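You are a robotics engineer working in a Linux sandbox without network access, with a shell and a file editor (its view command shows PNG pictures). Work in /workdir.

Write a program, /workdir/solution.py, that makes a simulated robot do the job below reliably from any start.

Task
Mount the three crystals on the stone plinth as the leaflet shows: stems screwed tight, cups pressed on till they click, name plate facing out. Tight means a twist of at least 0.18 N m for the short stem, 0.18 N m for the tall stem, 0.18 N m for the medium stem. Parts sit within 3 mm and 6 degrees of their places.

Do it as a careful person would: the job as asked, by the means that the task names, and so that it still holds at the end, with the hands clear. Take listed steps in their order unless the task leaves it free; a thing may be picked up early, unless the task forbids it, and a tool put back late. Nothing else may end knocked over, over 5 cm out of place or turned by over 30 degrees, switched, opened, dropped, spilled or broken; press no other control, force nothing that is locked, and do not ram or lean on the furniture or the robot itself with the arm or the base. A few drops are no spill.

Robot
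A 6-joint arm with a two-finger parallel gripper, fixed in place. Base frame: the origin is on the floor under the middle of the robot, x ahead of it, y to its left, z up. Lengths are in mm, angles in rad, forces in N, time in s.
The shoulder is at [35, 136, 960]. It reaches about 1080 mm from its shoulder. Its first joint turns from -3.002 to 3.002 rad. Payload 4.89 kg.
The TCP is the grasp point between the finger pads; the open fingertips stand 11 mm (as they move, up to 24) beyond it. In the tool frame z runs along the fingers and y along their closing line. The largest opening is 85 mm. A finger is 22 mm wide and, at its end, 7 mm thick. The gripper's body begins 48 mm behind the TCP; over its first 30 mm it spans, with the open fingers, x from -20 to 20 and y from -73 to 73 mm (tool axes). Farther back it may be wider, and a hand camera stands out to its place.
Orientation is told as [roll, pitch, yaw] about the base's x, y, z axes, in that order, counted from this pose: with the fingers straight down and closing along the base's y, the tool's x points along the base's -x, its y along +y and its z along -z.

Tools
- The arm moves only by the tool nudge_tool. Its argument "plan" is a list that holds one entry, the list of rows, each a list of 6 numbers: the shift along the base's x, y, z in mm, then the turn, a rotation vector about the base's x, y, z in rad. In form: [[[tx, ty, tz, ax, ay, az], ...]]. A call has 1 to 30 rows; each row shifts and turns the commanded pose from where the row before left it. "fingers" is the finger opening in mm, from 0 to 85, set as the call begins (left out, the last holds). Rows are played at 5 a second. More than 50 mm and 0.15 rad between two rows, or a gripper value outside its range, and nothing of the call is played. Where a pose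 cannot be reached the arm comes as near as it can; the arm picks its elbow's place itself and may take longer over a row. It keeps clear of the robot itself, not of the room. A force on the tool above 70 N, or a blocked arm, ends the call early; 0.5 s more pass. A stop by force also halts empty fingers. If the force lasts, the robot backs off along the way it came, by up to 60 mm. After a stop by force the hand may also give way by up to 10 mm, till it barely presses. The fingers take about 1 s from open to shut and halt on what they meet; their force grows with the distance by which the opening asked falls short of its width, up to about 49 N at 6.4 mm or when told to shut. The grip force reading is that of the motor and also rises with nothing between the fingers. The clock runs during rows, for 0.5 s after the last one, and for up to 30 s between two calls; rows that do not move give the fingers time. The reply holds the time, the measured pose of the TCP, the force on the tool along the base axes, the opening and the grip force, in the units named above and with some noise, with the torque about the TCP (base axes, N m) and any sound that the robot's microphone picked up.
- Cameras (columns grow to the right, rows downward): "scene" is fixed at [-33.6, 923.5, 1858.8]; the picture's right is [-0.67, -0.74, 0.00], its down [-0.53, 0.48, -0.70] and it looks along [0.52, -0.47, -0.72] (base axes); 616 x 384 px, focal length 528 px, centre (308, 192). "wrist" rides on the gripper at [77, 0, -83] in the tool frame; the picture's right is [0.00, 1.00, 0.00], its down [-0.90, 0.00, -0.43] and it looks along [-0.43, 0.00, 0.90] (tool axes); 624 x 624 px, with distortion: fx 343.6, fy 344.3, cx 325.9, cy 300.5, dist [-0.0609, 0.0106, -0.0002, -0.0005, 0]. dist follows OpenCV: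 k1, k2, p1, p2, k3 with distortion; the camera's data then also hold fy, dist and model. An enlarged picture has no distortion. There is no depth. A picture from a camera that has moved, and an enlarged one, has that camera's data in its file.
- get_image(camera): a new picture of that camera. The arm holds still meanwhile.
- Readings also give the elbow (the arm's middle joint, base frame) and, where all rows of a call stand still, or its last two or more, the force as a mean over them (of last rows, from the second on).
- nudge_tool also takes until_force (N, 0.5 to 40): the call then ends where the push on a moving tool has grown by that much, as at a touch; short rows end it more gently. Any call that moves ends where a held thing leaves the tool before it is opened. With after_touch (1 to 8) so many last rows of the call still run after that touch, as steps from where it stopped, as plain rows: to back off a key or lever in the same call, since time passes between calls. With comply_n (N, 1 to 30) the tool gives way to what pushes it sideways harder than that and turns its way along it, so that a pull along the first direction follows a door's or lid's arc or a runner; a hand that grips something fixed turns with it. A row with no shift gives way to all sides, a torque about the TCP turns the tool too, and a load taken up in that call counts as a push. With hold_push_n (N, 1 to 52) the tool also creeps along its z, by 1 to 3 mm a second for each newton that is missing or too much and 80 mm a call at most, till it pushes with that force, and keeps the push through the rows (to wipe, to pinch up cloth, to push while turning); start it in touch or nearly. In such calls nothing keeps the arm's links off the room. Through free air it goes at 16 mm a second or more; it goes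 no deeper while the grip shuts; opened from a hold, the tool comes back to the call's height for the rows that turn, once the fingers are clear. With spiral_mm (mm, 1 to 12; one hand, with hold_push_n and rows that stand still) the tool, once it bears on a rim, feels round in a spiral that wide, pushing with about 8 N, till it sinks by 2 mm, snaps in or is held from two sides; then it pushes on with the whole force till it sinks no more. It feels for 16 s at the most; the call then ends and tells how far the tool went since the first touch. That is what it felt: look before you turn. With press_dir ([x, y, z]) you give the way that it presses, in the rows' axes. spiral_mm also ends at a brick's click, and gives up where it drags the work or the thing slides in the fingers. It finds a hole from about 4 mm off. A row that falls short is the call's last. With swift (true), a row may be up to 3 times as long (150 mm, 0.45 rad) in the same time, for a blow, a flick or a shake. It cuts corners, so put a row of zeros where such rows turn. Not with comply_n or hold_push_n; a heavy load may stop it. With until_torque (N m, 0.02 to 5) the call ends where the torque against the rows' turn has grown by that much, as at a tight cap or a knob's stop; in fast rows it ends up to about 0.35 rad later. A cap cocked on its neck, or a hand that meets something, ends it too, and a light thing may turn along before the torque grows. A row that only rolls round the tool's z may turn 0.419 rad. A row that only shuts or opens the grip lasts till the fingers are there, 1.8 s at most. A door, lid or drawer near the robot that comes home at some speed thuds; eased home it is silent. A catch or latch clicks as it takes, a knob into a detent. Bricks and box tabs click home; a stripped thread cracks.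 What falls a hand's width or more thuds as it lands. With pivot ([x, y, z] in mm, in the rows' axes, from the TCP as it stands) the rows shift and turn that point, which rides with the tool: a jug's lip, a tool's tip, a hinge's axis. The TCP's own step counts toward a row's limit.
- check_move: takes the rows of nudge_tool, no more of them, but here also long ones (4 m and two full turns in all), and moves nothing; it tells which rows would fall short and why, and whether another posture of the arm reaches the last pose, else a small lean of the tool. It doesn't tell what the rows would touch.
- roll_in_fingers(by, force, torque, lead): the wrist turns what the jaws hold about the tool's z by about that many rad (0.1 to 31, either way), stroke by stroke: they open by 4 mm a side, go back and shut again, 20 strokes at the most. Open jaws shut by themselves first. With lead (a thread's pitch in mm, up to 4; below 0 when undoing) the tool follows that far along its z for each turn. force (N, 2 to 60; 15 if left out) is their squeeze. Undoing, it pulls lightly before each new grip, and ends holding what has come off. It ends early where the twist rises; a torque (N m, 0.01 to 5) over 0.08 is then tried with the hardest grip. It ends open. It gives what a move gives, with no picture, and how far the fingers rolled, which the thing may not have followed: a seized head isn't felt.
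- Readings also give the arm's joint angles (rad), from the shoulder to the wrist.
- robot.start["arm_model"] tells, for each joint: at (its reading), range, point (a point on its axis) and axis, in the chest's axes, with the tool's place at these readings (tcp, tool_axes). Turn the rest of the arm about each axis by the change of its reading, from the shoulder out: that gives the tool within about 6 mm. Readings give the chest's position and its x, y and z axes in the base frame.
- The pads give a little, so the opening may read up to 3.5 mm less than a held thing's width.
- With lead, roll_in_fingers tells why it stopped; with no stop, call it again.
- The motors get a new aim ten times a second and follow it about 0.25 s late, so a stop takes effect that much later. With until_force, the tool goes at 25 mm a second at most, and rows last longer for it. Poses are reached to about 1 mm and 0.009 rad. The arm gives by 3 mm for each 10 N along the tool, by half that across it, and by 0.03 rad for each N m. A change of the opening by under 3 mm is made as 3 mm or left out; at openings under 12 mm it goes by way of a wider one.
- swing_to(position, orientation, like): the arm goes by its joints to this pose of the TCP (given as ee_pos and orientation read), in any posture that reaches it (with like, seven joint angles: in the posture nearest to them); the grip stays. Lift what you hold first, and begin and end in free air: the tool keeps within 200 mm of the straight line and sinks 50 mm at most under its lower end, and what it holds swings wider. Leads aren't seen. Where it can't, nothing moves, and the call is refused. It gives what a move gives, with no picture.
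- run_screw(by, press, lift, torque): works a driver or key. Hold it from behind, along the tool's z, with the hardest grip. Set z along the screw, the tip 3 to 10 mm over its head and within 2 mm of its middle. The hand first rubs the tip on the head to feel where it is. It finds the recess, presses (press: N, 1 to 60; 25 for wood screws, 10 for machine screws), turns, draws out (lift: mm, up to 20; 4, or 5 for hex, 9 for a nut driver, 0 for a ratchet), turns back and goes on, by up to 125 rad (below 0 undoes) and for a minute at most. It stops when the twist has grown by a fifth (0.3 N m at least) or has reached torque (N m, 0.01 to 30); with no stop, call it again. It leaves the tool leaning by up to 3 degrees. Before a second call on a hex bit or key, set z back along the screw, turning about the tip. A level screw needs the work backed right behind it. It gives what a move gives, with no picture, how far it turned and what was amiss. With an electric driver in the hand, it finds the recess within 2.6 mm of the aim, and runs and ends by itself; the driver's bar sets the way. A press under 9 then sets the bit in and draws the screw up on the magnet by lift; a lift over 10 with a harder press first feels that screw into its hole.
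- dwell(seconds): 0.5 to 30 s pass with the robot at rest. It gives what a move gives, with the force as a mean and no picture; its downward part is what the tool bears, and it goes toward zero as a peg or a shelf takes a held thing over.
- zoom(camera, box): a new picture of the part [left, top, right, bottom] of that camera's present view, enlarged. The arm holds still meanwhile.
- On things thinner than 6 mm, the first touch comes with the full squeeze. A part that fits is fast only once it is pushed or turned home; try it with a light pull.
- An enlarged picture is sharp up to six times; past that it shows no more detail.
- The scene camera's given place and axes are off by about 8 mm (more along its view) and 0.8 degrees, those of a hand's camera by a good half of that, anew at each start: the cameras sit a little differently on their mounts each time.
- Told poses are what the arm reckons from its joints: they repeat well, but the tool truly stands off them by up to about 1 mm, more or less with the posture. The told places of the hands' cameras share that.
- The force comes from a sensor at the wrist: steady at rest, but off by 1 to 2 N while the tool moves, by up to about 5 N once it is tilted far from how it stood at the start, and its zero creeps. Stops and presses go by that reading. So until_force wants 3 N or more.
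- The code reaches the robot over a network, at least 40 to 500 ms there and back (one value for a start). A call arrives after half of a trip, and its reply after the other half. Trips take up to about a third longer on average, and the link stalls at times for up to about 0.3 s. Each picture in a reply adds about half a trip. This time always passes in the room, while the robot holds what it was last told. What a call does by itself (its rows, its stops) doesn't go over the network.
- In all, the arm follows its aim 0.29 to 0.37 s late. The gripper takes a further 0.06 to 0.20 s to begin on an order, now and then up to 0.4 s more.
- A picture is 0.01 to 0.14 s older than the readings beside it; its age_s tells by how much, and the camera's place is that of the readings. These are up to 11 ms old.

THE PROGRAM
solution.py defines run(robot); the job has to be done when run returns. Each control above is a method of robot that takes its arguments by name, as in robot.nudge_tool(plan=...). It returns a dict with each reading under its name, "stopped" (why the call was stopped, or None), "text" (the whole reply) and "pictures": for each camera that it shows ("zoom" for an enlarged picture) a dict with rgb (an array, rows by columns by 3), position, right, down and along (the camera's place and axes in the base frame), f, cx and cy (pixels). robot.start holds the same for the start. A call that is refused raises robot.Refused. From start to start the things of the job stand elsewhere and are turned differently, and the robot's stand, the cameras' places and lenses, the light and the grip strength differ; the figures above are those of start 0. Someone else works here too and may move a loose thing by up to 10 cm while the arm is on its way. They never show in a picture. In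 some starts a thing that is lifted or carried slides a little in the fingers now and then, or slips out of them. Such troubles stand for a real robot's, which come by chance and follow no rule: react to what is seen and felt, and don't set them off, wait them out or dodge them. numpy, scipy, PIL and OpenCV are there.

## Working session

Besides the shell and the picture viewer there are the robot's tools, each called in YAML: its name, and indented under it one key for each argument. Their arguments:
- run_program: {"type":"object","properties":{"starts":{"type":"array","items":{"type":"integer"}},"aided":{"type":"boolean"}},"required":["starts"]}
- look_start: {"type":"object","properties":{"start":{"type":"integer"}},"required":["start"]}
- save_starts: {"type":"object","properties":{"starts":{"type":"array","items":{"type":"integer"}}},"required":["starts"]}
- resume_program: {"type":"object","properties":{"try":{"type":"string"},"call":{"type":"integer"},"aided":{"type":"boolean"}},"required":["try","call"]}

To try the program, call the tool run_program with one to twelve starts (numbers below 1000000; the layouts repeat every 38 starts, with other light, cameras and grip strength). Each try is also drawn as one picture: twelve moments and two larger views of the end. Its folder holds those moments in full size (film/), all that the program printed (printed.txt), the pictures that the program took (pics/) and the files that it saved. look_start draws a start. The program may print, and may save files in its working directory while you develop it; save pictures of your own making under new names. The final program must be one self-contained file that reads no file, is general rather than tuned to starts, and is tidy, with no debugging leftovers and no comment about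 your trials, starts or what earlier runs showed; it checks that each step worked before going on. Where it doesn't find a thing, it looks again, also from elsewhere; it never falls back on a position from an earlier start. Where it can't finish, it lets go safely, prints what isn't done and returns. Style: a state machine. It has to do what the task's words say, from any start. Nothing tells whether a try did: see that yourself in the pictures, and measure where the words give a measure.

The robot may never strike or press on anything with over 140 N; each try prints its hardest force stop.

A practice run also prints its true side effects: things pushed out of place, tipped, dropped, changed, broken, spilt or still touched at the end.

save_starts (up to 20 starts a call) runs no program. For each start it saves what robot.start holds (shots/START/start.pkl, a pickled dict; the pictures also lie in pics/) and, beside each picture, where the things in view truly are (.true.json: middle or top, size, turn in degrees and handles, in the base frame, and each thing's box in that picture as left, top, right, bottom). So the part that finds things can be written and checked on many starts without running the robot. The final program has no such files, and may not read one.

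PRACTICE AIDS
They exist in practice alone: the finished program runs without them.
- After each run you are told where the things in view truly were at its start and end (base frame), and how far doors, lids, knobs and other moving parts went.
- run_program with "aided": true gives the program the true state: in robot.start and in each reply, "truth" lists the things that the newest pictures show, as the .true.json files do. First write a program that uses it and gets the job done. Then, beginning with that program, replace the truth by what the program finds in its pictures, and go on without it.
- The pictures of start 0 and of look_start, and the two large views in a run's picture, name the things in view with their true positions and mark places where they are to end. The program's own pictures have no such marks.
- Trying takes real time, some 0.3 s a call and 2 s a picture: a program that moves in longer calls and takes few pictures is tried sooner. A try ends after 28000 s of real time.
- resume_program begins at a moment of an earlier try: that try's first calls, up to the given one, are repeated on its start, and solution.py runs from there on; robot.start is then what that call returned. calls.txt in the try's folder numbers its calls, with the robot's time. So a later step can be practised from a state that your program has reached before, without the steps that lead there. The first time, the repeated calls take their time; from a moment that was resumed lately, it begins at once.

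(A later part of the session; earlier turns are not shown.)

```bash
cd /workdir && cat src/c_*.py src/d_*.py
```

```text
# ---------------------------------------------------------------- pictures

def ramp(value, zero, one):
    return np.clip((value - zero) / (one - zero), 0, 1)


def sample(image, uv):
    """Values of an image at the points uv (n x 2 or n x m x 2); 0 outside it."""
    grid = np.asarray(uv, np.float32).reshape(len(uv), -1, 2)
    return cv2.remap(image, grid, None, cv2.INTER_LINEAR).reshape(uv.shape[:-1] + image.shape[2:])


class Optics:
    """What is learnt about the hand camera: its offset on the mount and the bench's tint in it."""

    def __init__(self):
        self.offset = Pose()
        self.tint = np.zeros(2)


class View:
    """One picture without distortion, as log brightness and two log colour ratios."""

    BINS = 8

    def __init__(self, tones, free, told, focal, centre, optics):
        self.tones, self.free, self.told = tones, free, told
        self.focal, self.centre, self.optics = focal, np.array(centre), optics
        self._maps = {}

    @classmethod
    def of(cls, picture, optics, gap):
        r, g, b = cv2.split(np.log(cv2.GaussianBlur(np.float32(picture["rgb"]), (0, 0), 0.7) + 12))
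        tones = cv2.merge([(r + g + b) / 3, r - b, g - (r + b) / 2])
        axes = Rotation.from_matrix(np.column_stack([picture[k] for k in ("right", "down", "along")])).as_matrix()
        view = cls(tones, np.ones(r.shape, np.uint8), Pose(picture["position"], axes),
                   picture["f"], (picture["cx"] - 0.5, picture["cy"] - 0.5), optics)
        rim = round(view.focal * (0.02 if optics.offset.p.any() else 0.1))
        for hull in hand_hulls(gap):
            view.hide(view.tool.at(hull), rim)
        return view

    @property
    def camera(self):
        return self.told @ self.optics.offset

    @property
    def tool(self):
        return self.told @ CAMERA.inverse()

    def hide(self, corners, rim=1):
        """Leaves out what a convex body covers."""
        polygon = [cv2.convexHull(np.int32(np.clip(self.project(corners), -30000, 30000)))]
        cv2.fillPoly(self.free, polygon, 0)
        cv2.polylines(self.free, polygon, True, 0, rim)

    def project(self, points):
        q = self.camera.local(points)
        return q[..., :2] / np.maximum(q[..., 2:], 1.0) * self.focal + self.centre

    def sees(self, points):
        return sample(self.free, self.project(points)) > 0

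    def grain(self, point):
        """Millimetres per pixel at a point."""
        return self.camera.local(point)[2] / self.focal

    def edges(self):
        """Per pixel: edge strength over the noise, and the edge normal's doubled angle as cosine and sine."""
        if "edges" not in self._maps:
            image = cv2.GaussianBlur(self.tones * np.float32([1.0, 1.2, 1.5]), (0, 0), 0.6)
            gx, gy = cv2.Scharr(image, -1, 1, 0, scale=1 / 32), cv2.Scharr(image, -1, 0, 1, scale=1 / 32)
            c, s = (gx * gx - gy * gy).sum(2), 2 * (gx * gy).sum(2)
            power = np.hypot(c, s) + 1e-12
            strength = np.sqrt(power)
            noise = 0.006 + 3 * np.median(strength[self.free > 0][::7])
            self._maps["edges"] = cv2.merge([strength / np.float32(noise), c / power, s / power])
        return self._maps["edges"]

    def colour(self, kind):
        """Per pixel, from 0 to 1: how well it has the colour of this kind of thing."""
        if kind not in self._maps:
            light, warm, green = cv2.split(cv2.GaussianBlur(self.tones, (0, 0), 0.8))
            warm, green = warm - self.optics.tint[0], green - self.optics.tint[1]
            grey = ramp(np.abs(warm), 0.24, 0.12) * ramp(np.abs(green), 0.1, 0.05)
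            glare = ramp(light, 5.3, 5.4)
            bench = light[(grey > 0.8) & (self.free > 0) & (glare == 0)]
            light = light - (np.median(bench) if len(bench) > 2000 else np.median(light))
            self._maps[kind] = np.float32({
                "bench": lambda: grey * ramp(light, 0.42, 0.3) * (1 - glare),
                "white": lambda: ramp(np.abs(warm), 0.35, 0.2) * ramp(np.abs(green), 0.1, 0.05) * ramp(light, 0, 0.25),
                "stone": lambda: ramp(warm, 0.75, 0.55) * ramp(light, 0, 0.25),
                "wood": lambda: ramp(warm, 0.3, 0.5),
                "brass": lambda: np.maximum(ramp(warm, 0.15, 0.45), np.maximum(glare, ramp(light, 0.45, 0.6))),
                "pink": lambda: ramp(green, -0.03, -0.08) * ramp(warm, 0.0, 0.08) * ramp(light, -0.6, -0.3),
                "violet": lambda: ramp(green, -0.08, -0.2) * ramp(warm, 0.15, 0.0),
                "black": lambda: ramp(light, -0.2, -0.6),
            }[kind]())
        return self._maps[kind]

    def plumb(self, level, grain):
        """The picture as a camera looking straight down would see it, grain mm per pixel at that level."""
        key = "plumb", round(level), grain
        if key not in self._maps:
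            camera = self.camera
            focal = (camera.p[2] - level) / grain
            rows, columns = self.free.shape
            to_ray = FINGERS_DOWN @ camera.R @ np.array([[1, 0, -self.centre[0]], [0, 1, -self.centre[1]],
                                                         [0, 0, self.focal]])
            rays = np.array([[0, 0, 1], [columns, 0, 1], [0, rows, 1], [columns, rows, 1]]) @ to_ray.T
            corners = focal * np.clip(rays[:, :2] / np.maximum(rays[:, 2:], 1e-3), -1.8, 1.8)
            centre, size = -corners.min(0), tuple(int(n) + 2 for n in np.ptp(corners, axis=0))
            warp = np.array([[focal, 0, centre[0]], [0, focal, centre[1]], [0, 0, 1]]) @ to_ray
            tones = cv2.GaussianBlur(self.tones, (0, 0), 0.35 * self.focal / focal)
            optics = Optics()
            optics.tint = self.optics.tint
            self._maps[key] = View(cv2.warpPerspective(tones, warp, size, borderMode=cv2.BORDER_REPLICATE),
                                   cv2.warpPerspective(self.free, warp, size, flags=cv2.INTER_NEAREST),
                                   Pose(camera.p, FINGERS_DOWN), focal, centre, optics)
        return self._maps[key]

    def edge_votes(self):
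        """For each edge direction, how well an edge of that direction is found near each pixel."""
        if "votes" not in self._maps:
            strength, c, s = cv2.split(self.edges())
            ridge = ramp(strength / (cv2.dilate(strength, np.ones((3, 3))) + 1e-6), 0.55, 0.85)
            sure = ridge * strength ** 2 / (strength ** 2 + 1)
            votes = []
            for a in np.arange(self.BINS) * 2 * np.pi / self.BINS:
                vote = np.float32(sure * ramp(c * np.cos(a) + s * np.sin(a), 0.45, 0.9))
                votes.append(cv2.GaussianBlur(cv2.dilate(vote, np.ones((3, 3))), (0, 0), 0.9))
            self._maps["votes"] = np.array(votes) - 0.7 * np.mean(votes, axis=0)
        return self._maps["votes"]


def best_views(views, points, count):
    """Up to count views that show most of the points, from directions as different as possible."""
    middle = np.mean(points, axis=0)
    shares = [view.sees(points).mean() for view in views]
    left = [(view, share, unit(view.camera.p - middle)) for view, share in zip(views, shares) if share > 0.4]
    chosen = []

    def worth(entry):
        view, share, ray = entry
        apart = min([angle_between(ray, other[2]) for other in chosen], default=0.5)
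        return share ** 2 * ray[2] / np.sqrt(view.grain(middle)) * (0.05 + min(apart, 0.5))

    while left and len(chosen) < count:
        chosen.append(left.pop(int(np.argmax([worth(entry) for entry in left]))))
    return [entry[0] for entry in chosen]


# ---------------------------------------------------------------- fitting outlines

class Trace:
    """The edges that one view shows within reach (mm) of each point of a thing's outline."""

    def __init__(self, view, shape, pose, reach):
        camera = view.camera
        outline = shape.outline(pose.local(camera.p))
        outline = outline[view.sees(pose.at(outline[:, :3]))]
        self.view, self.count = view, len(outline)
        if not self.count:
            return
        self.points = pose.at(outline[:, :3])
        across = np.cross(unit(self.points - camera.p), outline[:, 3:6] @ pose.R.T)
        self.weights = outline[:, 6] * np.linalg.norm(across, axis=1)
        self.normals = unit(across)
        self.grain = view.grain(self.points.mean(0))
        step = max(0.7 * self.grain, reach / 24)
        steps = step * np.arange(-int(reach / step) - 2, int(reach / step) + 3)
        uv = view.project(self.points)
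        per_mm = view.project(self.points + self.normals) - uv
        strength, c, s = np.moveaxis(sample(view.edges(), uv[:, None] + steps[:, None] * per_mm[:, None]), 2, 0)
        seen = self.normals @ camera.R
        angle = 2 * np.arctan2(seen[:, 1:2], seen[:, :1])
        aligned = ramp(c * np.cos(angle) + s * np.sin(angle), 0.55, 0.93)[:, 1:-1]
        before, here, after = strength[:, :-2], strength[:, 1:-1], strength[:, 2:]
        peak = (here > before) & (here >= after)
        self.sure = peak * aligned * here ** 2 / (here ** 2 + 1)
        self.pull = self.sure * np.sqrt(np.minimum(here, 9.0))
        self.offsets = steps[1:-1] + peak * step * 0.5 * (before - after) / np.minimum(before - 2 * here + after, -1e-6)

    def _near(self, moved, spread):
        return np.exp(-0.5 * ((self.offsets - moved) / max(spread, 0.8 * self.grain)) ** 2)

    def targets(self, moved, spread):
        """Where the edges draw each point along its normal, and how firmly."""
        pull = self.pull * self._near(moved[:, None], spread)
        total = pull.sum(1) + 1e-9
        firm = self.weights * total / (total + 0.3) / max(spread, 0.8 * self.grain) ** 2
        return (pull * self.offsets).sum(1) / total, firm

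    def found(self, spread):
        return self.weights @ (self.sure * self._near(0.0, spread)).max(1)

    def lever(self, about):
        """Motion of the points along their normals per shift and per turn about a point."""
        return np.hstack([self.normals, np.cross(self.points - about, self.normals)])


def traces(views, shape, pose, reach):
    return [trace for trace in (Trace(view, shape, pose, reach) for view in views) if trace.count > 5]


def solve(found, levers, spread, give):
    """The small motion that lays the outlines on the edges; give is how far each unknown may go."""
    step = np.zeros(len(give))
    for _ in range(4):
        matrix, vector = np.diag(1 / (np.square(give) + 1e-14)), np.zeros(len(give))
        for trace, lever in zip(found, levers):
            target, firm = trace.targets(lever @ step, spread)
            matrix += 0.1 * lever.T @ (firm[:, None] * lever)
            vector += 0.1 * lever.T @ (firm * target)
        step = np.linalg.solve(matrix, vector)
    return step


LEVEL = (5, 5, 0, 0, 0, 0.2)
UPRIGHT = (5, 5, 5, 0, 0, 0.2)
FREE = (5, 5, 5, 0.15, 0.15, 0.15)


def fit(shape, pose, views, give, spreads=(2.5, 1.5, 0.9, 0.5, 0.3), axes=np.eye(3)):
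    """Refines a thing's pose; give holds the freedom of its shifts and turns along the axes."""
    basis = np.kron(np.eye(2), axes)
    for spread in spreads:
        middle = pose.at(shape.patch.mean(0))
        found = traces(views, shape, pose, 3 * spread)
        step = basis @ solve(found, [trace.lever(middle) @ basis for trace in found], spread, give)
        pose = pose.turned(turn(step[3:]), middle).shifted(step[:3])
    return pose


def calibrate(optics, plinth, views):
    """Fits the plinth's pose and the camera's offset on its mount together."""
    for spread in (6, 5, 4, 3, 2, 1.5, 1, 0.7, 0.5, 0.5, 0.4):
        found = traces(views, SHAPES["plinth"], plinth, 3 * spread)
        levers = [np.hstack([t.lever(plinth.p), -t.lever(t.view.camera.p) @ np.kron(np.eye(2), t.view.camera.R)])
                  for t in found]
        step = solve(found, levers, spread, (8, 8, 2, 0, 0, 0.1, 4, 4, 4, 0.008, 0.008, 0.008))
        plinth = plinth.turned(turn(step[3:6]), plinth.p).shifted(step[:3])
        optics.offset = optics.offset @ Pose(step[6:9], turn(step[9:]))
    return plinth


def likeness(shape, pose, views, spread=0.6, least=1.0):
    """From 0 to 1: how much of the outline shows there, in the right colour and in at least so many views."""
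    found = traces(views, shape, pose, 3 * spread)
    if not found:
        return 0.0
    edge = sum(trace.found(spread) for trace in found) / (sum(trace.weights.sum() for trace in found) + 3)
    patch = pose.at(shape.patch)
    tones = np.concatenate([sample(t.view.colour(shape.colour), t.view.project(patch))[t.view.sees(patch)]
                            for t in found])
    return float(edge * ramp(tones.sum() / (len(tones) + 1e-6), 0.15, 0.7) * min(1.0, len(tones) / len(patch) / least))


def sweep(shape, views, spots, attitudes, grain, keep, count=4, allowed=lambda pose: True):
    """Tries the thing at all spots (n x 3) in all attitudes (poses relative to a spot); the best poses."""
    scores = np.zeros((len(attitudes), len(spots)), np.float32)
    size = np.abs(shape.patch - shape.patch.mean(0)).max()
    tiles = np.unique(np.floor(spots[:, :2] / (70 * grain)), axis=0, return_inverse=True)[1].ravel()
    for tile in np.unique(tiles):
        members = np.flatnonzero(tiles == tile)
        middle = spots[members].mean(0)
        around = np.vstack([spots[members][::1 + len(members) // 20] + size * d for d in (X, -X, Y, -Y)])
        votes, seen = np.zeros((2, len(attitudes), len(members)))
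        for view in best_views(views, around, count):
            view = view.plumb(middle[2], grain)
            eye, (rows, columns) = view.camera.p, view.free.shape
            table, tone = view.edge_votes() * view.free, view.colour(shape.colour) * view.free
            for k, attitude in enumerate(attitudes):
                pose = attitude.shifted(middle)
                outline = shape.outline(pose.local(eye))
                outline = outline[::1 + len(outline) // 70]
                points, patch = pose.at(outline[:, :3]), pose.at(shape.patch[::1 + len(shape.patch) // 14])
                uv = view.project(points)
                along = view.project(points + outline[:, 3:6] @ pose.R.T) - uv
                weights = outline[:, 6] * np.linalg.norm(along, axis=1)
                bins = np.rint(np.arctan2(along[:, 0], -along[:, 1]) / np.pi * view.BINS).astype(int) % view.BINS
                shifts = np.rint((spots[members] - middle)[:, :2] * [-1, 1] / view.grain(patch.mean(0))).astype(int)
                pixels = np.rint(np.vstack([uv, view.project(patch)])).astype(int)
                u = np.clip(shifts[:, :1] + pixels[:, 0], 0, columns - 1)
                index = np.clip(shifts[:, 1:] + pixels[:, 1], 0, rows - 1) * columns + u
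                edge = table.take(index[:, :len(uv)] + bins * rows * columns) @ (weights / weights.sum())
                shown = view.free.take(index[:, len(uv):]).mean(1)
                votes[k] += edge * ramp(tone.take(index[:, len(uv):]).mean(1) / (shown + 1e-6), 0.1, 0.8)
                seen[k] += shown
        scores[:, members] = votes / (seen + 0.3)
    best, tried = [], []
    column = 0 if isinstance(shape, Flat) else 2
    while len(best) < keep and len(tried) < 6 * keep and scores.size and scores.max() > 0.08:
        k, n = np.unravel_index(np.argmax(scores), scores.shape)
        pose = attitudes[k].shifted(spots[n])
        tried.append(n)
        best += [pose] * int(allowed(pose))
        away = np.linalg.norm(spots - spots[n], axis=1) / grain
        alike = [other.R[:, column] @ pose.R[:, column] > 0.9 for other in attitudes]
        scores[np.ix_(alike, away < 6)] = 0
        if np.sum(away[tried] < 14) >= 3:
            scores[:, away < 14] = 0
    return best


# ---------------------------------------------------------------- the bench and what is on it

def solid_distances(points, frames, solids):
    """Signed distance of each point to each solid; frames holds the axes of each solid."""
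    q = np.abs((points - solids[:, None, :3]) @ frames).swapaxes(0, 1)
    is_round = solids[:, 6] > 0
    q[:, is_round, 0] = np.hypot(q[:, is_round, 0], q[:, is_round, 1])
    q[:, is_round, 1] = 0
    q -= solids[:, 3:6]
    return np.linalg.norm(np.maximum(q, 0), axis=2) + np.minimum(q.max(2), 0)


def distances_to(name, pose, points):
    return solid_distances(pose.local(points), np.eye(3), SHAPES[name].solids).min(1)


def shared(name, pose, other, there):
    """The share of the smaller of two things that lies inside the other."""
    if np.linalg.norm(pose.at(SHAPES[name].middle) - there.at(SHAPES[other].middle)) > SHAPES[name].size + SHAPES[other].size:
        return 0.0
    return max(np.mean(distances_to(other, there, pose.at(SHAPES[name].patch)) < 0.5),
               np.mean(distances_to(name, pose, there.at(SHAPES[other].patch)) < 0.5))


def mosaic(views, points, kind):
    """Mean of a colour's map over the views at a grid of points, and how many views see each."""
    seen = np.array([view.sees(points) for view in views])
    values = np.array([sample(view.colour(kind), view.project(points)) for view in views])
    return (values * seen).sum(0) / np.maximum(seen.sum(0), 1), seen.sum(0)


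def grid(frame, xs, ys):
    x, y = np.meshgrid(xs, ys, indexing="ij")
    return frame.at(np.stack([x, y, np.zeros(x.shape)], axis=2))


class Bench:
    """The bench top: a frame whose x leads away from the robot, and its bounds in that frame."""

    def __init__(self, frame, low, high):
        self.frame, self.low, self.high = frame, np.array(low), np.array(high)

    @classmethod
    def seen_in(cls, views, optics, near):
        """Learns the tint of the grey top and finds its sides."""
        steps = np.arange(-1300, 1300, 5.0)
        frame = level_pose((near[0], near[1], BENCH_HEIGHT), 0)
        points = grid(frame, steps, steps)
        inner = points[180:-180, 180:-180]
        tones = np.vstack([sample(view.tones, view.project(inner))[view.sees(inner)] for view in views])
        counts, borders = np.histogram(tones[:, 1], 45, (-0.45, 0.45))
        common = borders[np.argmax(ndimage.gaussian_filter1d(counts, 1.5))] + 0.01
        optics.tint = np.median(tones[np.abs(tones[:, 1] - common) < 0.06, 1:], axis=0)
        labels, _ = ndimage.label(ndimage.binary_opening(mosaic(views, points, "bench")[0] > 0.6, iterations=2))
        sizes = np.bincount(labels.ravel())[1:]
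        if not len(sizes) or sizes.max() < 6000:
            raise Trouble("the bench is not in view")
        top = labels == 1 + sizes.argmax()
        rim = points[top & ~ndimage.binary_erosion(top)]

        def straightness(yaw):
            return np.square(np.unique(np.floor(rim @ heading(yaw) / 8), return_counts=True)[1]).sum()

        frame = level_pose(frame.p, max(yaw_of(near) + np.arange(-1.3, 1.3, 0.004), key=straightness))
        low, high = np.percentile(frame.local(points[top])[:, :2], [0.3, 99.7], axis=0)
        return cls(frame, low - 12, high + 12)

    @property
    def level(self):
        return self.frame.p[2]

    def inset(self, points):
        """How far points lie inside the bench's sides."""
        q = self.frame.local(points)[..., :2]
        return np.minimum(q - self.low, self.high - q).min(-1)

    def solids(self):
        """The top, and walls taken to stand behind it and at its ends."""
        (x, y), (hx, hy) = (self.high + self.low) / 2, (self.high - self.low) / 2
        return np.array([box(hx + 10, hy, -100, 0, x, y), box(100, 3000, -700, 2000, x + hx + 100, y),
                         box(3000, 100, -700, 2000, x, y - hy - 100), box(3000, 100, -700, 2000, x, y + hy + 100)])


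class Scene:
    """Where things are believed to be, and how far a body stays from them."""

    def __init__(self):
        self.bench = None
        self.poses = {}
        self.clutter = np.zeros((0, 7))

    def place(self, name, pose):
        """Notes where a thing is; it is no longer part of the unnamed clutter."""
        self.poses[name] = pose
        if len(self.clutter):
            feet = self.bench.frame.at(self.clutter[:, :3] * [1, 1, 0])
            top = pose.at(skin_balls(SHAPES[name])[:, :3])[:, 2].max() - self.bench.level
            self.clutter = self.clutter[distances_to(name, pose, feet + 10 * Z)
                                        > np.where(2 * self.clutter[:, 2] > top + 45, 14, 34)]

    def sight(self, point, eye):
        """How freely the line of sight to a point passes the things round it, up to 15 mm."""
        along = point + np.arange(30, 200, 12.0)[:, None] * unit(eye - point)
        return min([15.0] + [distances_to(name, pose, along).min() for name, pose in self.poses.items()
                             if 12 < np.linalg.norm(pose.at(SHAPES[name].middle) - point) < SHAPES[name].size + 150])

    def ground(self, points, rim=0.0):
        """How high above the bench the top lies that is under points, or within rim of them."""
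        heights = np.zeros(np.shape(points)[:-1])
        for name in TOPS.keys() & self.poses.keys():
            over = np.all(np.abs(self.poses[name].local(points)[..., :2]) < SHAPES[name].solids[0, 3:5] + rim, axis=-1)
            heights = np.maximum(heights, over * TOPS[name])
        return heights

    def free_round(self, points, ignored, heights=(5, 22)):
        """How far the nearest thing is from each of some places, at these heights above the bench."""
        gaps = []
        for height in heights:
            there = points * [1, 1, 0] + (self.bench.level + height) * Z
            gaps += [distances_to(name, pose, there) for name, pose in self.poses.items() if name != ignored]
            gaps.append(solid_distances(self.bench.frame.local(there), np.eye(3), self.clutter).min(1, initial=999) - 15)
        return np.min(gaps, axis=0)

    def overlap(self, name, pose):
        """The largest share of a thing, were it there, that would lie inside another."""
        return max((shared(name, pose, other, there) for other, there in self.poses.items() if other != name), default=0)

    def could_rest(self, name, pose):
        """Whether a thing there would be borne by something and sunk into nothing."""
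        gap = self.obstacles((name,))(moved_balls(pose, skin_balls(SHAPES[name])))
        return -6 < gap < 3 and self.overlap(name, pose) < 0.12

    def obstacles(self, ignore=()):
        """A function that tells the least gap between some balls and everything not ignored."""
        groups = [(pose, SHAPES[name].solids) for name, pose in self.poses.items() if name not in ignore]
        if self.bench:
            groups += [(self.bench.frame, self.bench.solids()), (self.bench.frame, self.clutter)]
        if "leaflet" not in self.poses:
            groups.append((Pose(), np.array([box(3000, 3000, 0, BENCH_HEIGHT + 280)])))
        frames = np.concatenate([np.tile(pose.R, (len(solids), 1, 1)) for pose, solids in groups])
        solids = np.vstack([np.column_stack([pose.at(solids[:, :3]), solids[:, 3:]]) for pose, solids in groups])

        def gap(*bodies, enough=40.0):
            for balls in bodies:
                middle = balls[:, :3].mean(0, keepdims=True)
                spread = np.max(np.linalg.norm(balls[:, :3] - middle, axis=1) + balls[:, 3])
                near = solid_distances(middle, frames, solids)[0] < spread + enough
                if near.any():
                    distances = solid_distances(balls[:, :3], frames[near], solids[near]).min(1)
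                    enough = min(enough, np.min(distances - balls[:, 3]))
            return enough

        return gap
```

```bash
cd /workdir && cat src/e_*.py src/f_*.py
```

```text
# ---------------------------------------------------------------- moving the arm

def steps_between(a, b, stride, swing):
    """Poses on the straight way from a to b, without a."""
    shift, spin = b.p - a.p, turn_vector(b.R @ a.R.T)
    n = int(max(np.linalg.norm(shift) / stride, np.linalg.norm(spin) / swing)) + 1
    return [Pose(a.p + shift * k / n, turn(spin * k / n) @ a.R) for k in range(1, n + 1)]


class Arm:
    """The robot's controls, with the commanded pose tracked and paths kept clear of the scene."""

    def __init__(self, robot, scene):
        self.robot, self.scene = robot, scene
        self.kinematics = Kinematics(robot.start)
        self.lens = robot.start["pictures"]["wrist"]
        self.optics = Optics()
        self.held = None
        self.in_hand = None
        self._read(robot.start)
        self.aim = self.tool

    def _read(self, reply):
        self.reply = reply
        self.tool = Pose(reply["ee_pos"], Rotation.from_euler("xyz", reply["orientation"]).as_matrix() @ FINGERS_DOWN)
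        self.gap = float(np.clip(reply["finger_gap"], 0, 85))
        self.force = np.array(reply.get("mean force") or reply["contact_force"])
        self.moment = np.array(reply["moment"])

    def call(self, control, **arguments):
        try:
            reply = getattr(self.robot, control)(**arguments)
        except self.robot.Refused as refusal:
            self.aim = self.tool
            raise Trouble(f"{control} was refused: {refusal}") from refusal
        if "ee_pos" in reply:
            self._read(reply)
            if reply["stopped"] or control == "roll_in_fingers" or "hold_push_n" in arguments or "comply_n" in arguments:
                self.aim = self.tool
            if self.held and ("left the tool" in (reply["stopped"] or "") or self.gap < 0.8):
                name, self.held = self.held, None
                raise Slipped(f"the {name} left the fingers")
        return reply

    def play(self, poses, rest=0, **options):
        """Runs through the poses and rests some rows. Tells why it stopped early, or None."""
        poses = list(poses)
        poses += [poses[-1] if poses else self.aim] * rest
        for first in range(0, len(poses), 30):
            rows = []
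            for pose in poses[first:first + 30]:
                rows.append([*map(float, pose.p - self.aim.p), *map(float, turn_vector(pose.R @ self.aim.R.T))])
                self.aim = pose
            stopped = self.call("nudge_tool", plan=[rows], **options)["stopped"]
            if stopped:
                return stopped
        return None

    def straight(self, goal, stride=20.0, swing=0.1, **options):
        return self.play(steps_between(self.aim, goal, stride, swing), **options)

    def fingers(self, opening, rest=1):
        self.play([], rest, fingers=float(np.clip(opening, 0, 85)))

    def settle(self, goal, point=(0, 0, 20), within=0.35):
        """In free air, trims the aim until a point of the tool frame is where the goal has it."""
        for attempt in range(5):
            spin = turn_vector(goal.R @ self.tool.R.T)
            spin = 0.7 * spin if attempt < 2 and np.linalg.norm(spin) > 0.008 else np.zeros(3)
            shift = goal.at(point) - Pose(self.tool.p, turn(spin) @ self.tool.R).at(point)
            if not spin.any() and np.linalg.norm(shift * [1, 1, 0.5]) < within:
                break
            if np.linalg.norm(shift) > 15:
                raise Trouble("the arm did not get where it was sent")
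            self.play([Pose(self.aim.p + 0.8 * shift, turn(spin) @ self.aim.R)], rest=1)
        self.aim = goal

    def wrist(self, pose=None):
        q = self.kinematics.joints(pose or self.aim)
        if q is None:
            raise Trouble("a pose is out of reach")
        return self.kinematics.wrist_angles(q)

    def bodies(self, tool, gap, load=None, spare=1.0):
        """Balls for the fingers, the hand, the arm and a load (tool frame); None if out of easy reach."""
        q = self.kinematics.easy_joints(tool, spare)
        if q is None:
            return None
        hand = moved_balls(tool, hand_balls(gap))
        fine = hand[:, 3] < 6
        return [hand[fine], hand[~fine], self.kinematics.link_balls(q)] + ([] if load is None else [moved_balls(tool, load)])

    def room(self, obstacles, tool, gap, load=None, spare=1.0, enough=40.0):
        bodies = self.bodies(tool, gap, load, spare)
        return -np.inf if bodies is None else obstacles(*bodies, enough=enough)

    def _within_reach(self, point, wrist):
        inward = -unit((point - self.kinematics.base) * [1, 1, 0])
        for back in range(0, 300, 8):
            pose = self.kinematics.posed(point + back * inward, wrist)
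            if self.kinematics.easy_joints(pose, 0.5) is not None:
                break
        return pose

    def route(self, goal, gap, ignore=()):
        """The lowest clear way to the goal: up, across and down."""
        first, last = self.wrist(), self.wrist(goal)
        obstacles = self.scene.obstacles((self.held, *ignore))
        load = moved_balls(self.in_hand, skin_balls(SHAPES[self.held])) if self.held else None
        stride, swing, margin = (25, 0.1, 12) if self.held else (42, 0.12, 25)

        def room(pose):
            return self.room(obstacles, pose, gap, load, 0.2, margin)

        def leg(a, b, from_wrist, to_wrist):
            turning = np.linalg.norm(to_wrist - from_wrist) + abs(wrapped(yaw_of(b) - yaw_of(a)))
            n = int(max(np.linalg.norm(b - a) / stride, turning / swing)) + 1
            return [self._within_reach(a + t * (b - a), from_wrist + t * (to_wrist - from_wrist))
                    for t in np.arange(1, n + 1) / n]

        leaving, arriving = (min(room(pose), margin / 3) - 1.0 for pose in (self.aim, goal))
        low, high = sorted((self.aim.p[2], goal.p[2]))
        for level in [*np.arange(low, high, 40), *np.arange(high, high + 330, 15)]:
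            a, b = (np.append(pose.p[:2], max(level, pose.p[2])) for pose in (self.aim, goal))
            up, across, down = leg(self.aim.p, a, first, first), leg(a, b, first, last), leg(b, goal.p, last, last)
            if (all(room(pose) >= margin for pose in [across[-1], up[-1], *across])
                    and all(room(pose) >= leaving for pose in up) and all(room(pose) >= arriving for pose in down)):
                way = [self.aim]
                for pose in up + across + down[:-1] + [goal]:
                    if np.linalg.norm(pose.at(100 * np.eye(3)) - way[-1].at(100 * np.eye(3))) > 0.05:
                        way += steps_between(way[-1], pose, 49, 0.148)
                return way[1:]
        raise Trouble("there is no clear way")

    def travel(self, goal, opening=None, ignore=()):
        """Goes to the goal through free air, setting the fingers on the way if asked."""
        options = {} if opening is None else {"fingers": float(opening)}
        stopped = self.play(self.route(goal, max(self.gap, opening or 0), ignore), rest=1, **options)
        if stopped or np.linalg.norm(self.tool.p - goal.p) > 12:
            self.aim = self.tool
            raise Trouble(f"the arm was held up on its way ({stopped})")

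    def picture(self, box):
        reply = self.call("zoom", camera="wrist", box=[int(v) for v in box])
        return View.of(reply["pictures"]["zoom"], self.optics, self.gap)

    def close_up(self, point, radius):
        """An enlarged picture of what lies within radius of a point."""
        x, y, depth = (self.tool @ CAMERA @ self.optics.offset).local(point)
        size = len(self.lens["rgb"])
        half = np.clip(self.lens["f"] * radius / max(depth, 1), size / 12, size / 2)
        u, v = np.clip(self.lens["f"] * np.array([x, y]) / max(depth, 1) + [self.lens["cx"], self.lens["cy"]],
                       half, size - half)
        return self.picture([u - half, v - half, u + half, v + half])

    def viewpoint(self, point, wrist, distance):
        """The tool pose that has the point in the free part of the picture, or None if it is not safe."""
        pose = self.kinematics.posed(point, wrist, CAMERA.p + distance * unit(np.array([-0.15, 0, 1])))
        return pose if self.room(self.scene.obstacles((self.held,)), pose, 85) > 28 else None


# ---------------------------------------------------------------- finding things

SURE, POSSIBLE = 0.43, 0.28  # likenesses at which a thing counts as found, and as worth a closer look


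def level_attitudes(height=0.0, period=2 * np.pi, step=0.07):
    return [level_pose(height * Z, yaw) for yaw in np.arange(0, period, step)]


def is_upright(pose):
    return bool(pose.axis[2] > 0.999)


def resting_attitudes(shape, heights, leaning):
    """The ways a round thing can lie with its lowest point at one of these heights, if asked also propped up."""
    if isinstance(shape, Ball):
        return [Pose(height * Z) for height in heights]
    corners = np.array([(side * (r + x), 0, z + end * half) for x, _, z, r, _, half, _ in shape.solids
                        for side in (-1, 1) for end in (-1, 1)])
    hull = cv2.convexHull(np.float32(corners[:, ::2]))[:, 0].astype(float)
    centre = shape.patch.mean(0) * Z
    tilts = list(np.linspace(0, np.pi, 13)) if leaning else []
    for a, b in zip(hull, np.roll(hull, -1, axis=0)):
        along, length = unit(b - a), np.linalg.norm(b - a)
        if a[0] + b[0] > -0.1 and length > 11 and -4 < (centre[::2] - a) @ along < length + 4 and not leaning:
            tilts.append(np.arctan2(along[1], along[0]))
    attitudes = []
    for tilt in tilts:
        tipped = turn(tilt * Y)
        count = int(np.pi * max(shape.height, 2 * shape.radius) * abs(np.sin(tilt)) / 6.5)
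        yaws = np.arange(count) * 2 * np.pi / count if count else np.arange(0, shape.symmetry or 0.1, 0.35)
        for yaw, height in itertools.product(yaws, heights):
            foot = -(tipped @ centre) * [1, 1, 0] + (height - np.min(corners @ tipped[2])) * Z
            attitudes.append(level_pose((0, 0, 0), yaw) @ Pose(foot, tipped))
    return attitudes


class Surveyor:
    """Looks for things with the hand camera and keeps the scene up to date."""

    def __init__(self, arm, scene):
        self.arm, self.scene = arm, scene
        self.wide = []

    def spots(self, views, shape, near, radius, step, height, least=0.5):
        """Places on the bench near a point above which the thing's colour is seen at that height."""
        bench = self.scene.bench
        x, y, _ = bench.frame.local(near)
        steps = np.arange(-radius, radius, step)
        points = grid(bench.frame, x + steps, y + steps)
        keep = (bench.inset(points) > -10) & (np.linalg.norm((points - near)[..., :2], axis=2) < radius)
        return points[keep & (mosaic(views, points + height * Z, shape.colour)[0] > least)]

    def find_flat(self, name, views, near, radius, grain, attitudes, least=0.5):
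        """The best (likeness, pose) pairs for a level thing."""
        shape = SHAPES[name]
        spots = self.spots(views, shape, near, radius, 2 * grain, attitudes[0].at(shape.patch.mean(0))[2], least)
        found = []
        for pose in sweep(shape, views, spots, attitudes, grain, 8, 3):
            chosen = best_views(views, pose.at(shape.patch), 5)
            pose = fit(shape, pose, chosen, LEVEL, grain * np.array([1.5, 1.0, 0.6, 0.3, 0.15]))
            found.append((likeness(shape, pose, chosen, grain / 3, min(2.5, len(views) / 3)), pose))
        return sorted(found, key=lambda entry: -entry[0]) or [(0.0, Pose())]

    def overview(self, swing):
        """From high up, finds the bench and roughly the plinth and the leaflet."""
        arm, scene = self.arm, self.scene
        fixed = arm.robot.start["pictures"]["scene"]
        watched = fixed["position"] + fixed["along"] * (BENCH_HEIGHT - fixed["position"][2]) / fixed["along"][2]
        ahead = yaw_of(watched) + swing
        self.wide = []
        for lean in (0.5, 0.0, -0.5):
            R = turn(ahead * Z) @ turn(lean * X) @ turn(-0.25 * Y) @ FINGERS_DOWN
            arm.travel(Pose(520 * heading(ahead) + (BENCH_HEIGHT + 640) * Z - R @ CAMERA.p, R), 85)
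            self.wide.append(arm.picture([0, 0, *arm.lens["rgb"].shape[1::-1]]))
        self.read_overview(750 * heading(ahead))

    def read_overview(self, near):
        scene = self.scene
        scene.bench = Bench.seen_in(self.wide, self.arm.optics, near)
        score, pose = self.find_flat("plinth", self.wide[1:2], near, 500, 4.0, level_attitudes(), 0.3)[0]
        if score < 0.3:
            raise Trouble("the plinth is not in view")
        scene.poses["plinth"] = pose
        facing = [level_pose((0, 0, 0), yaw_of(-scene.bench.frame.R[:, 1]) + a) for a in np.arange(-0.6, 0.6, 0.04)]
        for name, radius in (("leaflet", 550), ("other leaflet", 1200)):
            for score, pose in self.find_flat(name, self.wide, near, radius, 6.0, facing, 0.1):
                if score > 0.25 and (name == "leaflet" or np.linalg.norm(pose.p - near) > 550):
                    scene.poses[name] = pose
                    break

    def measure_plinth(self):
        """Looks at the plinth from all round, which also tells how the camera sits on the hand."""
        arm, scene = self.arm, self.scene
        top = scene.poses["plinth"].at(PLINTH_TOP * Z)
        views = []
        for pitch, lean, spin in ((-0.1, -0.4, 0), (0.1, 0.1, -1.4), (-0.3, 0, -2.6), (-0.55, 0, 0),
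                                  (-0.1, 0.4, 0.4), (0.0, -0.1, 1.6), (-0.3, 0.1, 2.6)):
            options = (arm.viewpoint(top, (pitch - more, lean, spin), distance)
                       for more in (0, 0.15, 0.3, 0.45) for distance in (300, 350, 400, 450, 500))
            pose = next((pose for pose in options if pose), None)
            if pose:
                arm.travel(pose)
                views.append(arm.close_up(top, 155))
        self.read_plinth(views)

    def read_plinth(self, views):
        scene = self.scene
        plinth = calibrate(self.arm.optics, scene.poses["plinth"], views + self.wide)
        if len(views) < 4 or likeness(SHAPES["plinth"], plinth, views) < 0.5:
            raise Trouble("the plinth could not be measured")
        scene.poses["plinth"] = plinth
        for view, name in itertools.product(self.wide, scene.poses.keys() - {"plinth"}):
            view.hide(scene.poses[name].at(LEAFLET.edges[:, :3]), 9)
        scene.bench = Bench.seen_in(self.wide, self.arm.optics, scene.bench.frame.p)
        scene.bench.frame.p[2] = plinth.p[2]

    def fly_over(self):
        """Overlapping pictures of the bench on both sides of the plinth."""
        arm, bench = self.arm, self.scene.bench
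        middle = bench.frame.local(self.scene.poses["plinth"].p)[1]
        ys = np.linspace(max(middle - 350, bench.low[1] + 200), min(middle + 370, bench.high[1] - 200), 5)
        views = []
        for x, y in [(bench.low[0] + 140, y) for y in ys] + [(bench.low[0] + 340, y) for y in ys[::-1]]:
            point = bench.frame.at((x, y, 0))
            spin = wrapped(yaw_of(bench.frame.R[:, 0]) - yaw_of(point)) + 0.15
            options = (arm.viewpoint(point, (pitch, lean, spin), distance) for lean in (0, -0.2, 0.2)
                       for pitch in (0.05, -0.1, -0.25, -0.4, -0.55) for distance in (440, 490, 540))
            pose = next((pose for pose in options if pose), None)
            if pose:
                arm.travel(pose, 85)
                views += [arm.picture([0, 0, 350, 350]), arm.picture([274, 0, 624, 350])]
        return views

    def read_fixtures(self, views):
        """Finds the two boards, the name plate in its holder and the step plate on its rest."""
        poses = self.scene.poses
        near = poses["plinth"].p
        for name, attitudes in (("crystal board", level_attitudes()), ("peg board", level_attitudes(0, np.pi)),
                                ("step plate", level_attitudes(REST_TOP, np.pi))):
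            if name in poses:
                continue
            found = self.find_flat(name, views, near, 480, 3.0, attitudes)
            if name == "crystal board":
                found = [(score * self.judge("name plate", pose @ HOLDER, views), pose) for score, board in found
                         for pose in (board, board @ HALF_TURN) if score > 0.3]
            found = [(score, pose) for score, pose in found if score > 0.12 and self.scene.overlap(name, pose) < 0.1]
            if not found:
                raise Trouble(f"the {name} is not in view")
            poses[name] = max(found, key=lambda entry: entry[0])[1]
        poses.setdefault("name plate", poses["crystal board"] @ HOLDER)
        poses.setdefault("plate rest", poses["step plate"].shifted(-REST_TOP * Z))

    @staticmethod
    def judge(name, pose, views):
        shape = SHAPES[name]
        chosen = best_views(views, pose.at(shape.patch), 6)
        return likeness(shape, fit(shape, pose, chosen, LEVEL), chosen)

    def candidates(self, name, views, near, radius, leaning):
        """(likeness, pose) pairs for a loose part, the best first."""
        shape, scene = SHAPES[name], self.scene
        spots = self.spots(views, shape, near, radius, 3.0, min(20.0, shape.height / 2), 0.4)
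        raised = scene.ground(spots, 25)
        rough = []
        for level in np.unique(raised):
            attitudes = resting_attitudes(shape, np.unique([0, min(level, BOARD_TOP), level]), leaning)
            for upright, group in itertools.groupby(sorted(attitudes, key=is_upright), is_upright):
                rough += sweep(shape, views, spots[raised == level], list(group), 1.5,
                               4 if upright or level > BOARD_TOP else 9, allowed=lambda at: scene.overlap(name, at) < 0.3)
        found = []
        for pose in rough:
            chosen = best_views(views, pose.at(shape.patch[::6]), 6)
            for spreads in ((2.5, 1.8, 1.2, 0.8), (1.2, 0.8, 0.6, 0.5, 0.4)):
                pose = fit(shape, pose, chosen, FREE, spreads)
                score = likeness(shape, pose, chosen, least=2.5)
                if score < 0.18 or not scene.could_rest(name, pose):
                    break
            else:
                found.append((score, pose))
        found.sort(key=lambda entry: -entry[0])
        return [(score, pose) for k, (score, pose) in enumerate(found)
                if all(np.linalg.norm(pose.p - other.p) > 5 for _, other in found[:k])]

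    def read_parts(self, names, views, near, radius):
        """Finds loose parts so that no two share a place. Doubtful ones are sought again in every attitude."""
        poses, scores = self.scene.poses, dict.fromkeys(names, 0.0)
        for leaning in (False, True):
            doubtful = [name for name in names if scores[name] < SURE]
            kept = {name: [(scores[name], poses.pop(name))] for name in doubtful if name in poses}
            choices = [{}]
            for name in doubtful:
                found = kept.get(name, []) * leaning + self.candidates(name, views, near, radius, leaning)[:6]
                choices += [{**chosen, name: (score, pose)} for chosen in choices for score, pose in found
                            if all(shared(name, pose, other, there) < 0.12 for other, (_, there) in chosen.items())]
                choices = sorted(choices, key=lambda chosen: -sum(score ** 3 for score, _ in chosen.values()))[:200]
            for name, (scores[name], pose) in choices[0].items():
                if scores[name] > POSSIBLE:
                    poses[name] = pose
        return scores

    def read_clutter(self, views):
        """Marks what else stands on the bench: columns behind which no view shows the bare top."""
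        scene, bench = self.scene, self.scene.bench
        points = grid(bench.frame, *(np.arange(a + 45, b - 45, 8.0) for a, b in zip(bench.low, bench.high)))
        filled, heights = np.ones(points.shape[:2], bool), np.zeros(points.shape[:2])
        for height in range(4, 125, 12):
            bare, seen = mosaic(views, points + height * Z, "bench")
            filled &= (bare < 0.2) & (seen >= 2)
            heights[filled] = height + 14
        heights = ndimage.maximum_filter(heights * ndimage.binary_opening(heights > 0, np.ones((2, 2))), 2)[1::2, 1::2]
        cells = bench.frame.local(points[1::2, 1::2][heights > 0]) - 4
        scene.clutter = np.reshape([box(12, 12, 0, h, x, y) for (x, y, _), h in zip(cells, heights[heights > 0])], (-1, 7))
        for name, pose in scene.poses.items():
            scene.place(name, pose)

    def look_round(self, point, radius, distance, twist=0.0):
        """Pictures of what is within radius of a point, from up to three sides."""
        arm = self.arm
        spin = float(np.clip(arm.wrist()[2], -1.0, 1.0))
        options = []
        for pitch, lean in itertools.product((0.2, -0.05, -0.3, -0.55, -0.8), (-0.5, -0.25, 0, 0.25, 0.5)):
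            poses = (arm.viewpoint(point, (pitch + twist / 8, lean, spin + twist), distance + more) for more in (0, 60, 120))
            pose = next((pose for pose in poses if pose), None)
            if pose:
                eye = pose.at(CAMERA.p)
                ray = unit(eye - point)
                options.append((pose, ray, min(ray[2], 0.85) - np.linalg.norm(eye - point) / 1000
                                + self.scene.sight(point, eye) / 30))
        if len(options) < 3:
            raise Trouble("there is no place to look from")

        def worth(triple):
            return sum(merit for _, _, merit in triple) + 2.5 * min(
                min(0.75, np.linalg.norm(a[1] - b[1])) for a, b in itertools.combinations(triple, 2))

        views = []
        for pose, _, _ in sorted(max(itertools.combinations(options, 3), key=worth),
                                 key=lambda option: np.linalg.norm(option[0].p - arm.aim.p)):
            arm.travel(pose, 85)
            views.append(arm.close_up(point, radius))
        return views

    def refine(self, name, pose, views):
        """The best fit near a pose, with its likeness. What stands on a level top is taken to be plumb."""
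        shape = SHAPES[name]
        flat = isinstance(shape, Flat)
        starts = [pose] + [pose.shifted(by * pose.axis) for by in (-10, -5, 5, 10) if not (flat or is_upright(pose))]
        if not flat and shape.symmetry:
            starts += [pose @ level_pose((0, 0, 0), k * shape.symmetry / 4) for k in (1, 2, 3)]
        fits = [fit(shape, start, views, UPRIGHT if flat else FREE, (3, 2.5, 1.8, 1.2, 0.8, 0.5, 0.3)) for start in starts]
        best = max(fits, key=lambda other: likeness(shape, other, views, 0.4))
        fits = [fit(shape, best.shifted(by), views, UPRIGHT if flat else FREE, (0.8, 0.5, 0.3, 0.3))
                for by in 1.7 * np.vstack([np.eye(3), -np.eye(3)])]
        best = max(fits + [best], key=lambda other: likeness(shape, other, views, 0.4))
        if not flat and (best.axis[2] > 0.997 or isinstance(shape, Ball)):
            best = best.turned(turn_onto(best.axis, Z), best.at(shape.height / 2 * Z))
            best = fit(shape, best, views, UPRIGHT, (0.6, 0.4, 0.3))
        return likeness(shape, best, views), best

    def inspect(self, name, twist=0.0):
        """Measures a thing from close by where it is believed to be. Tells whether it is there."""
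        shape, pose = SHAPES[name], self.scene.poses[name]
        views = self.look_round(pose.at(shape.middle), shape.size + 25, max(230, 2.3 * shape.size), twist)
        score, pose = self.refine(name, pose, views)
        if score > SURE:
            self.scene.place(name, pose)
        return score > SURE
```

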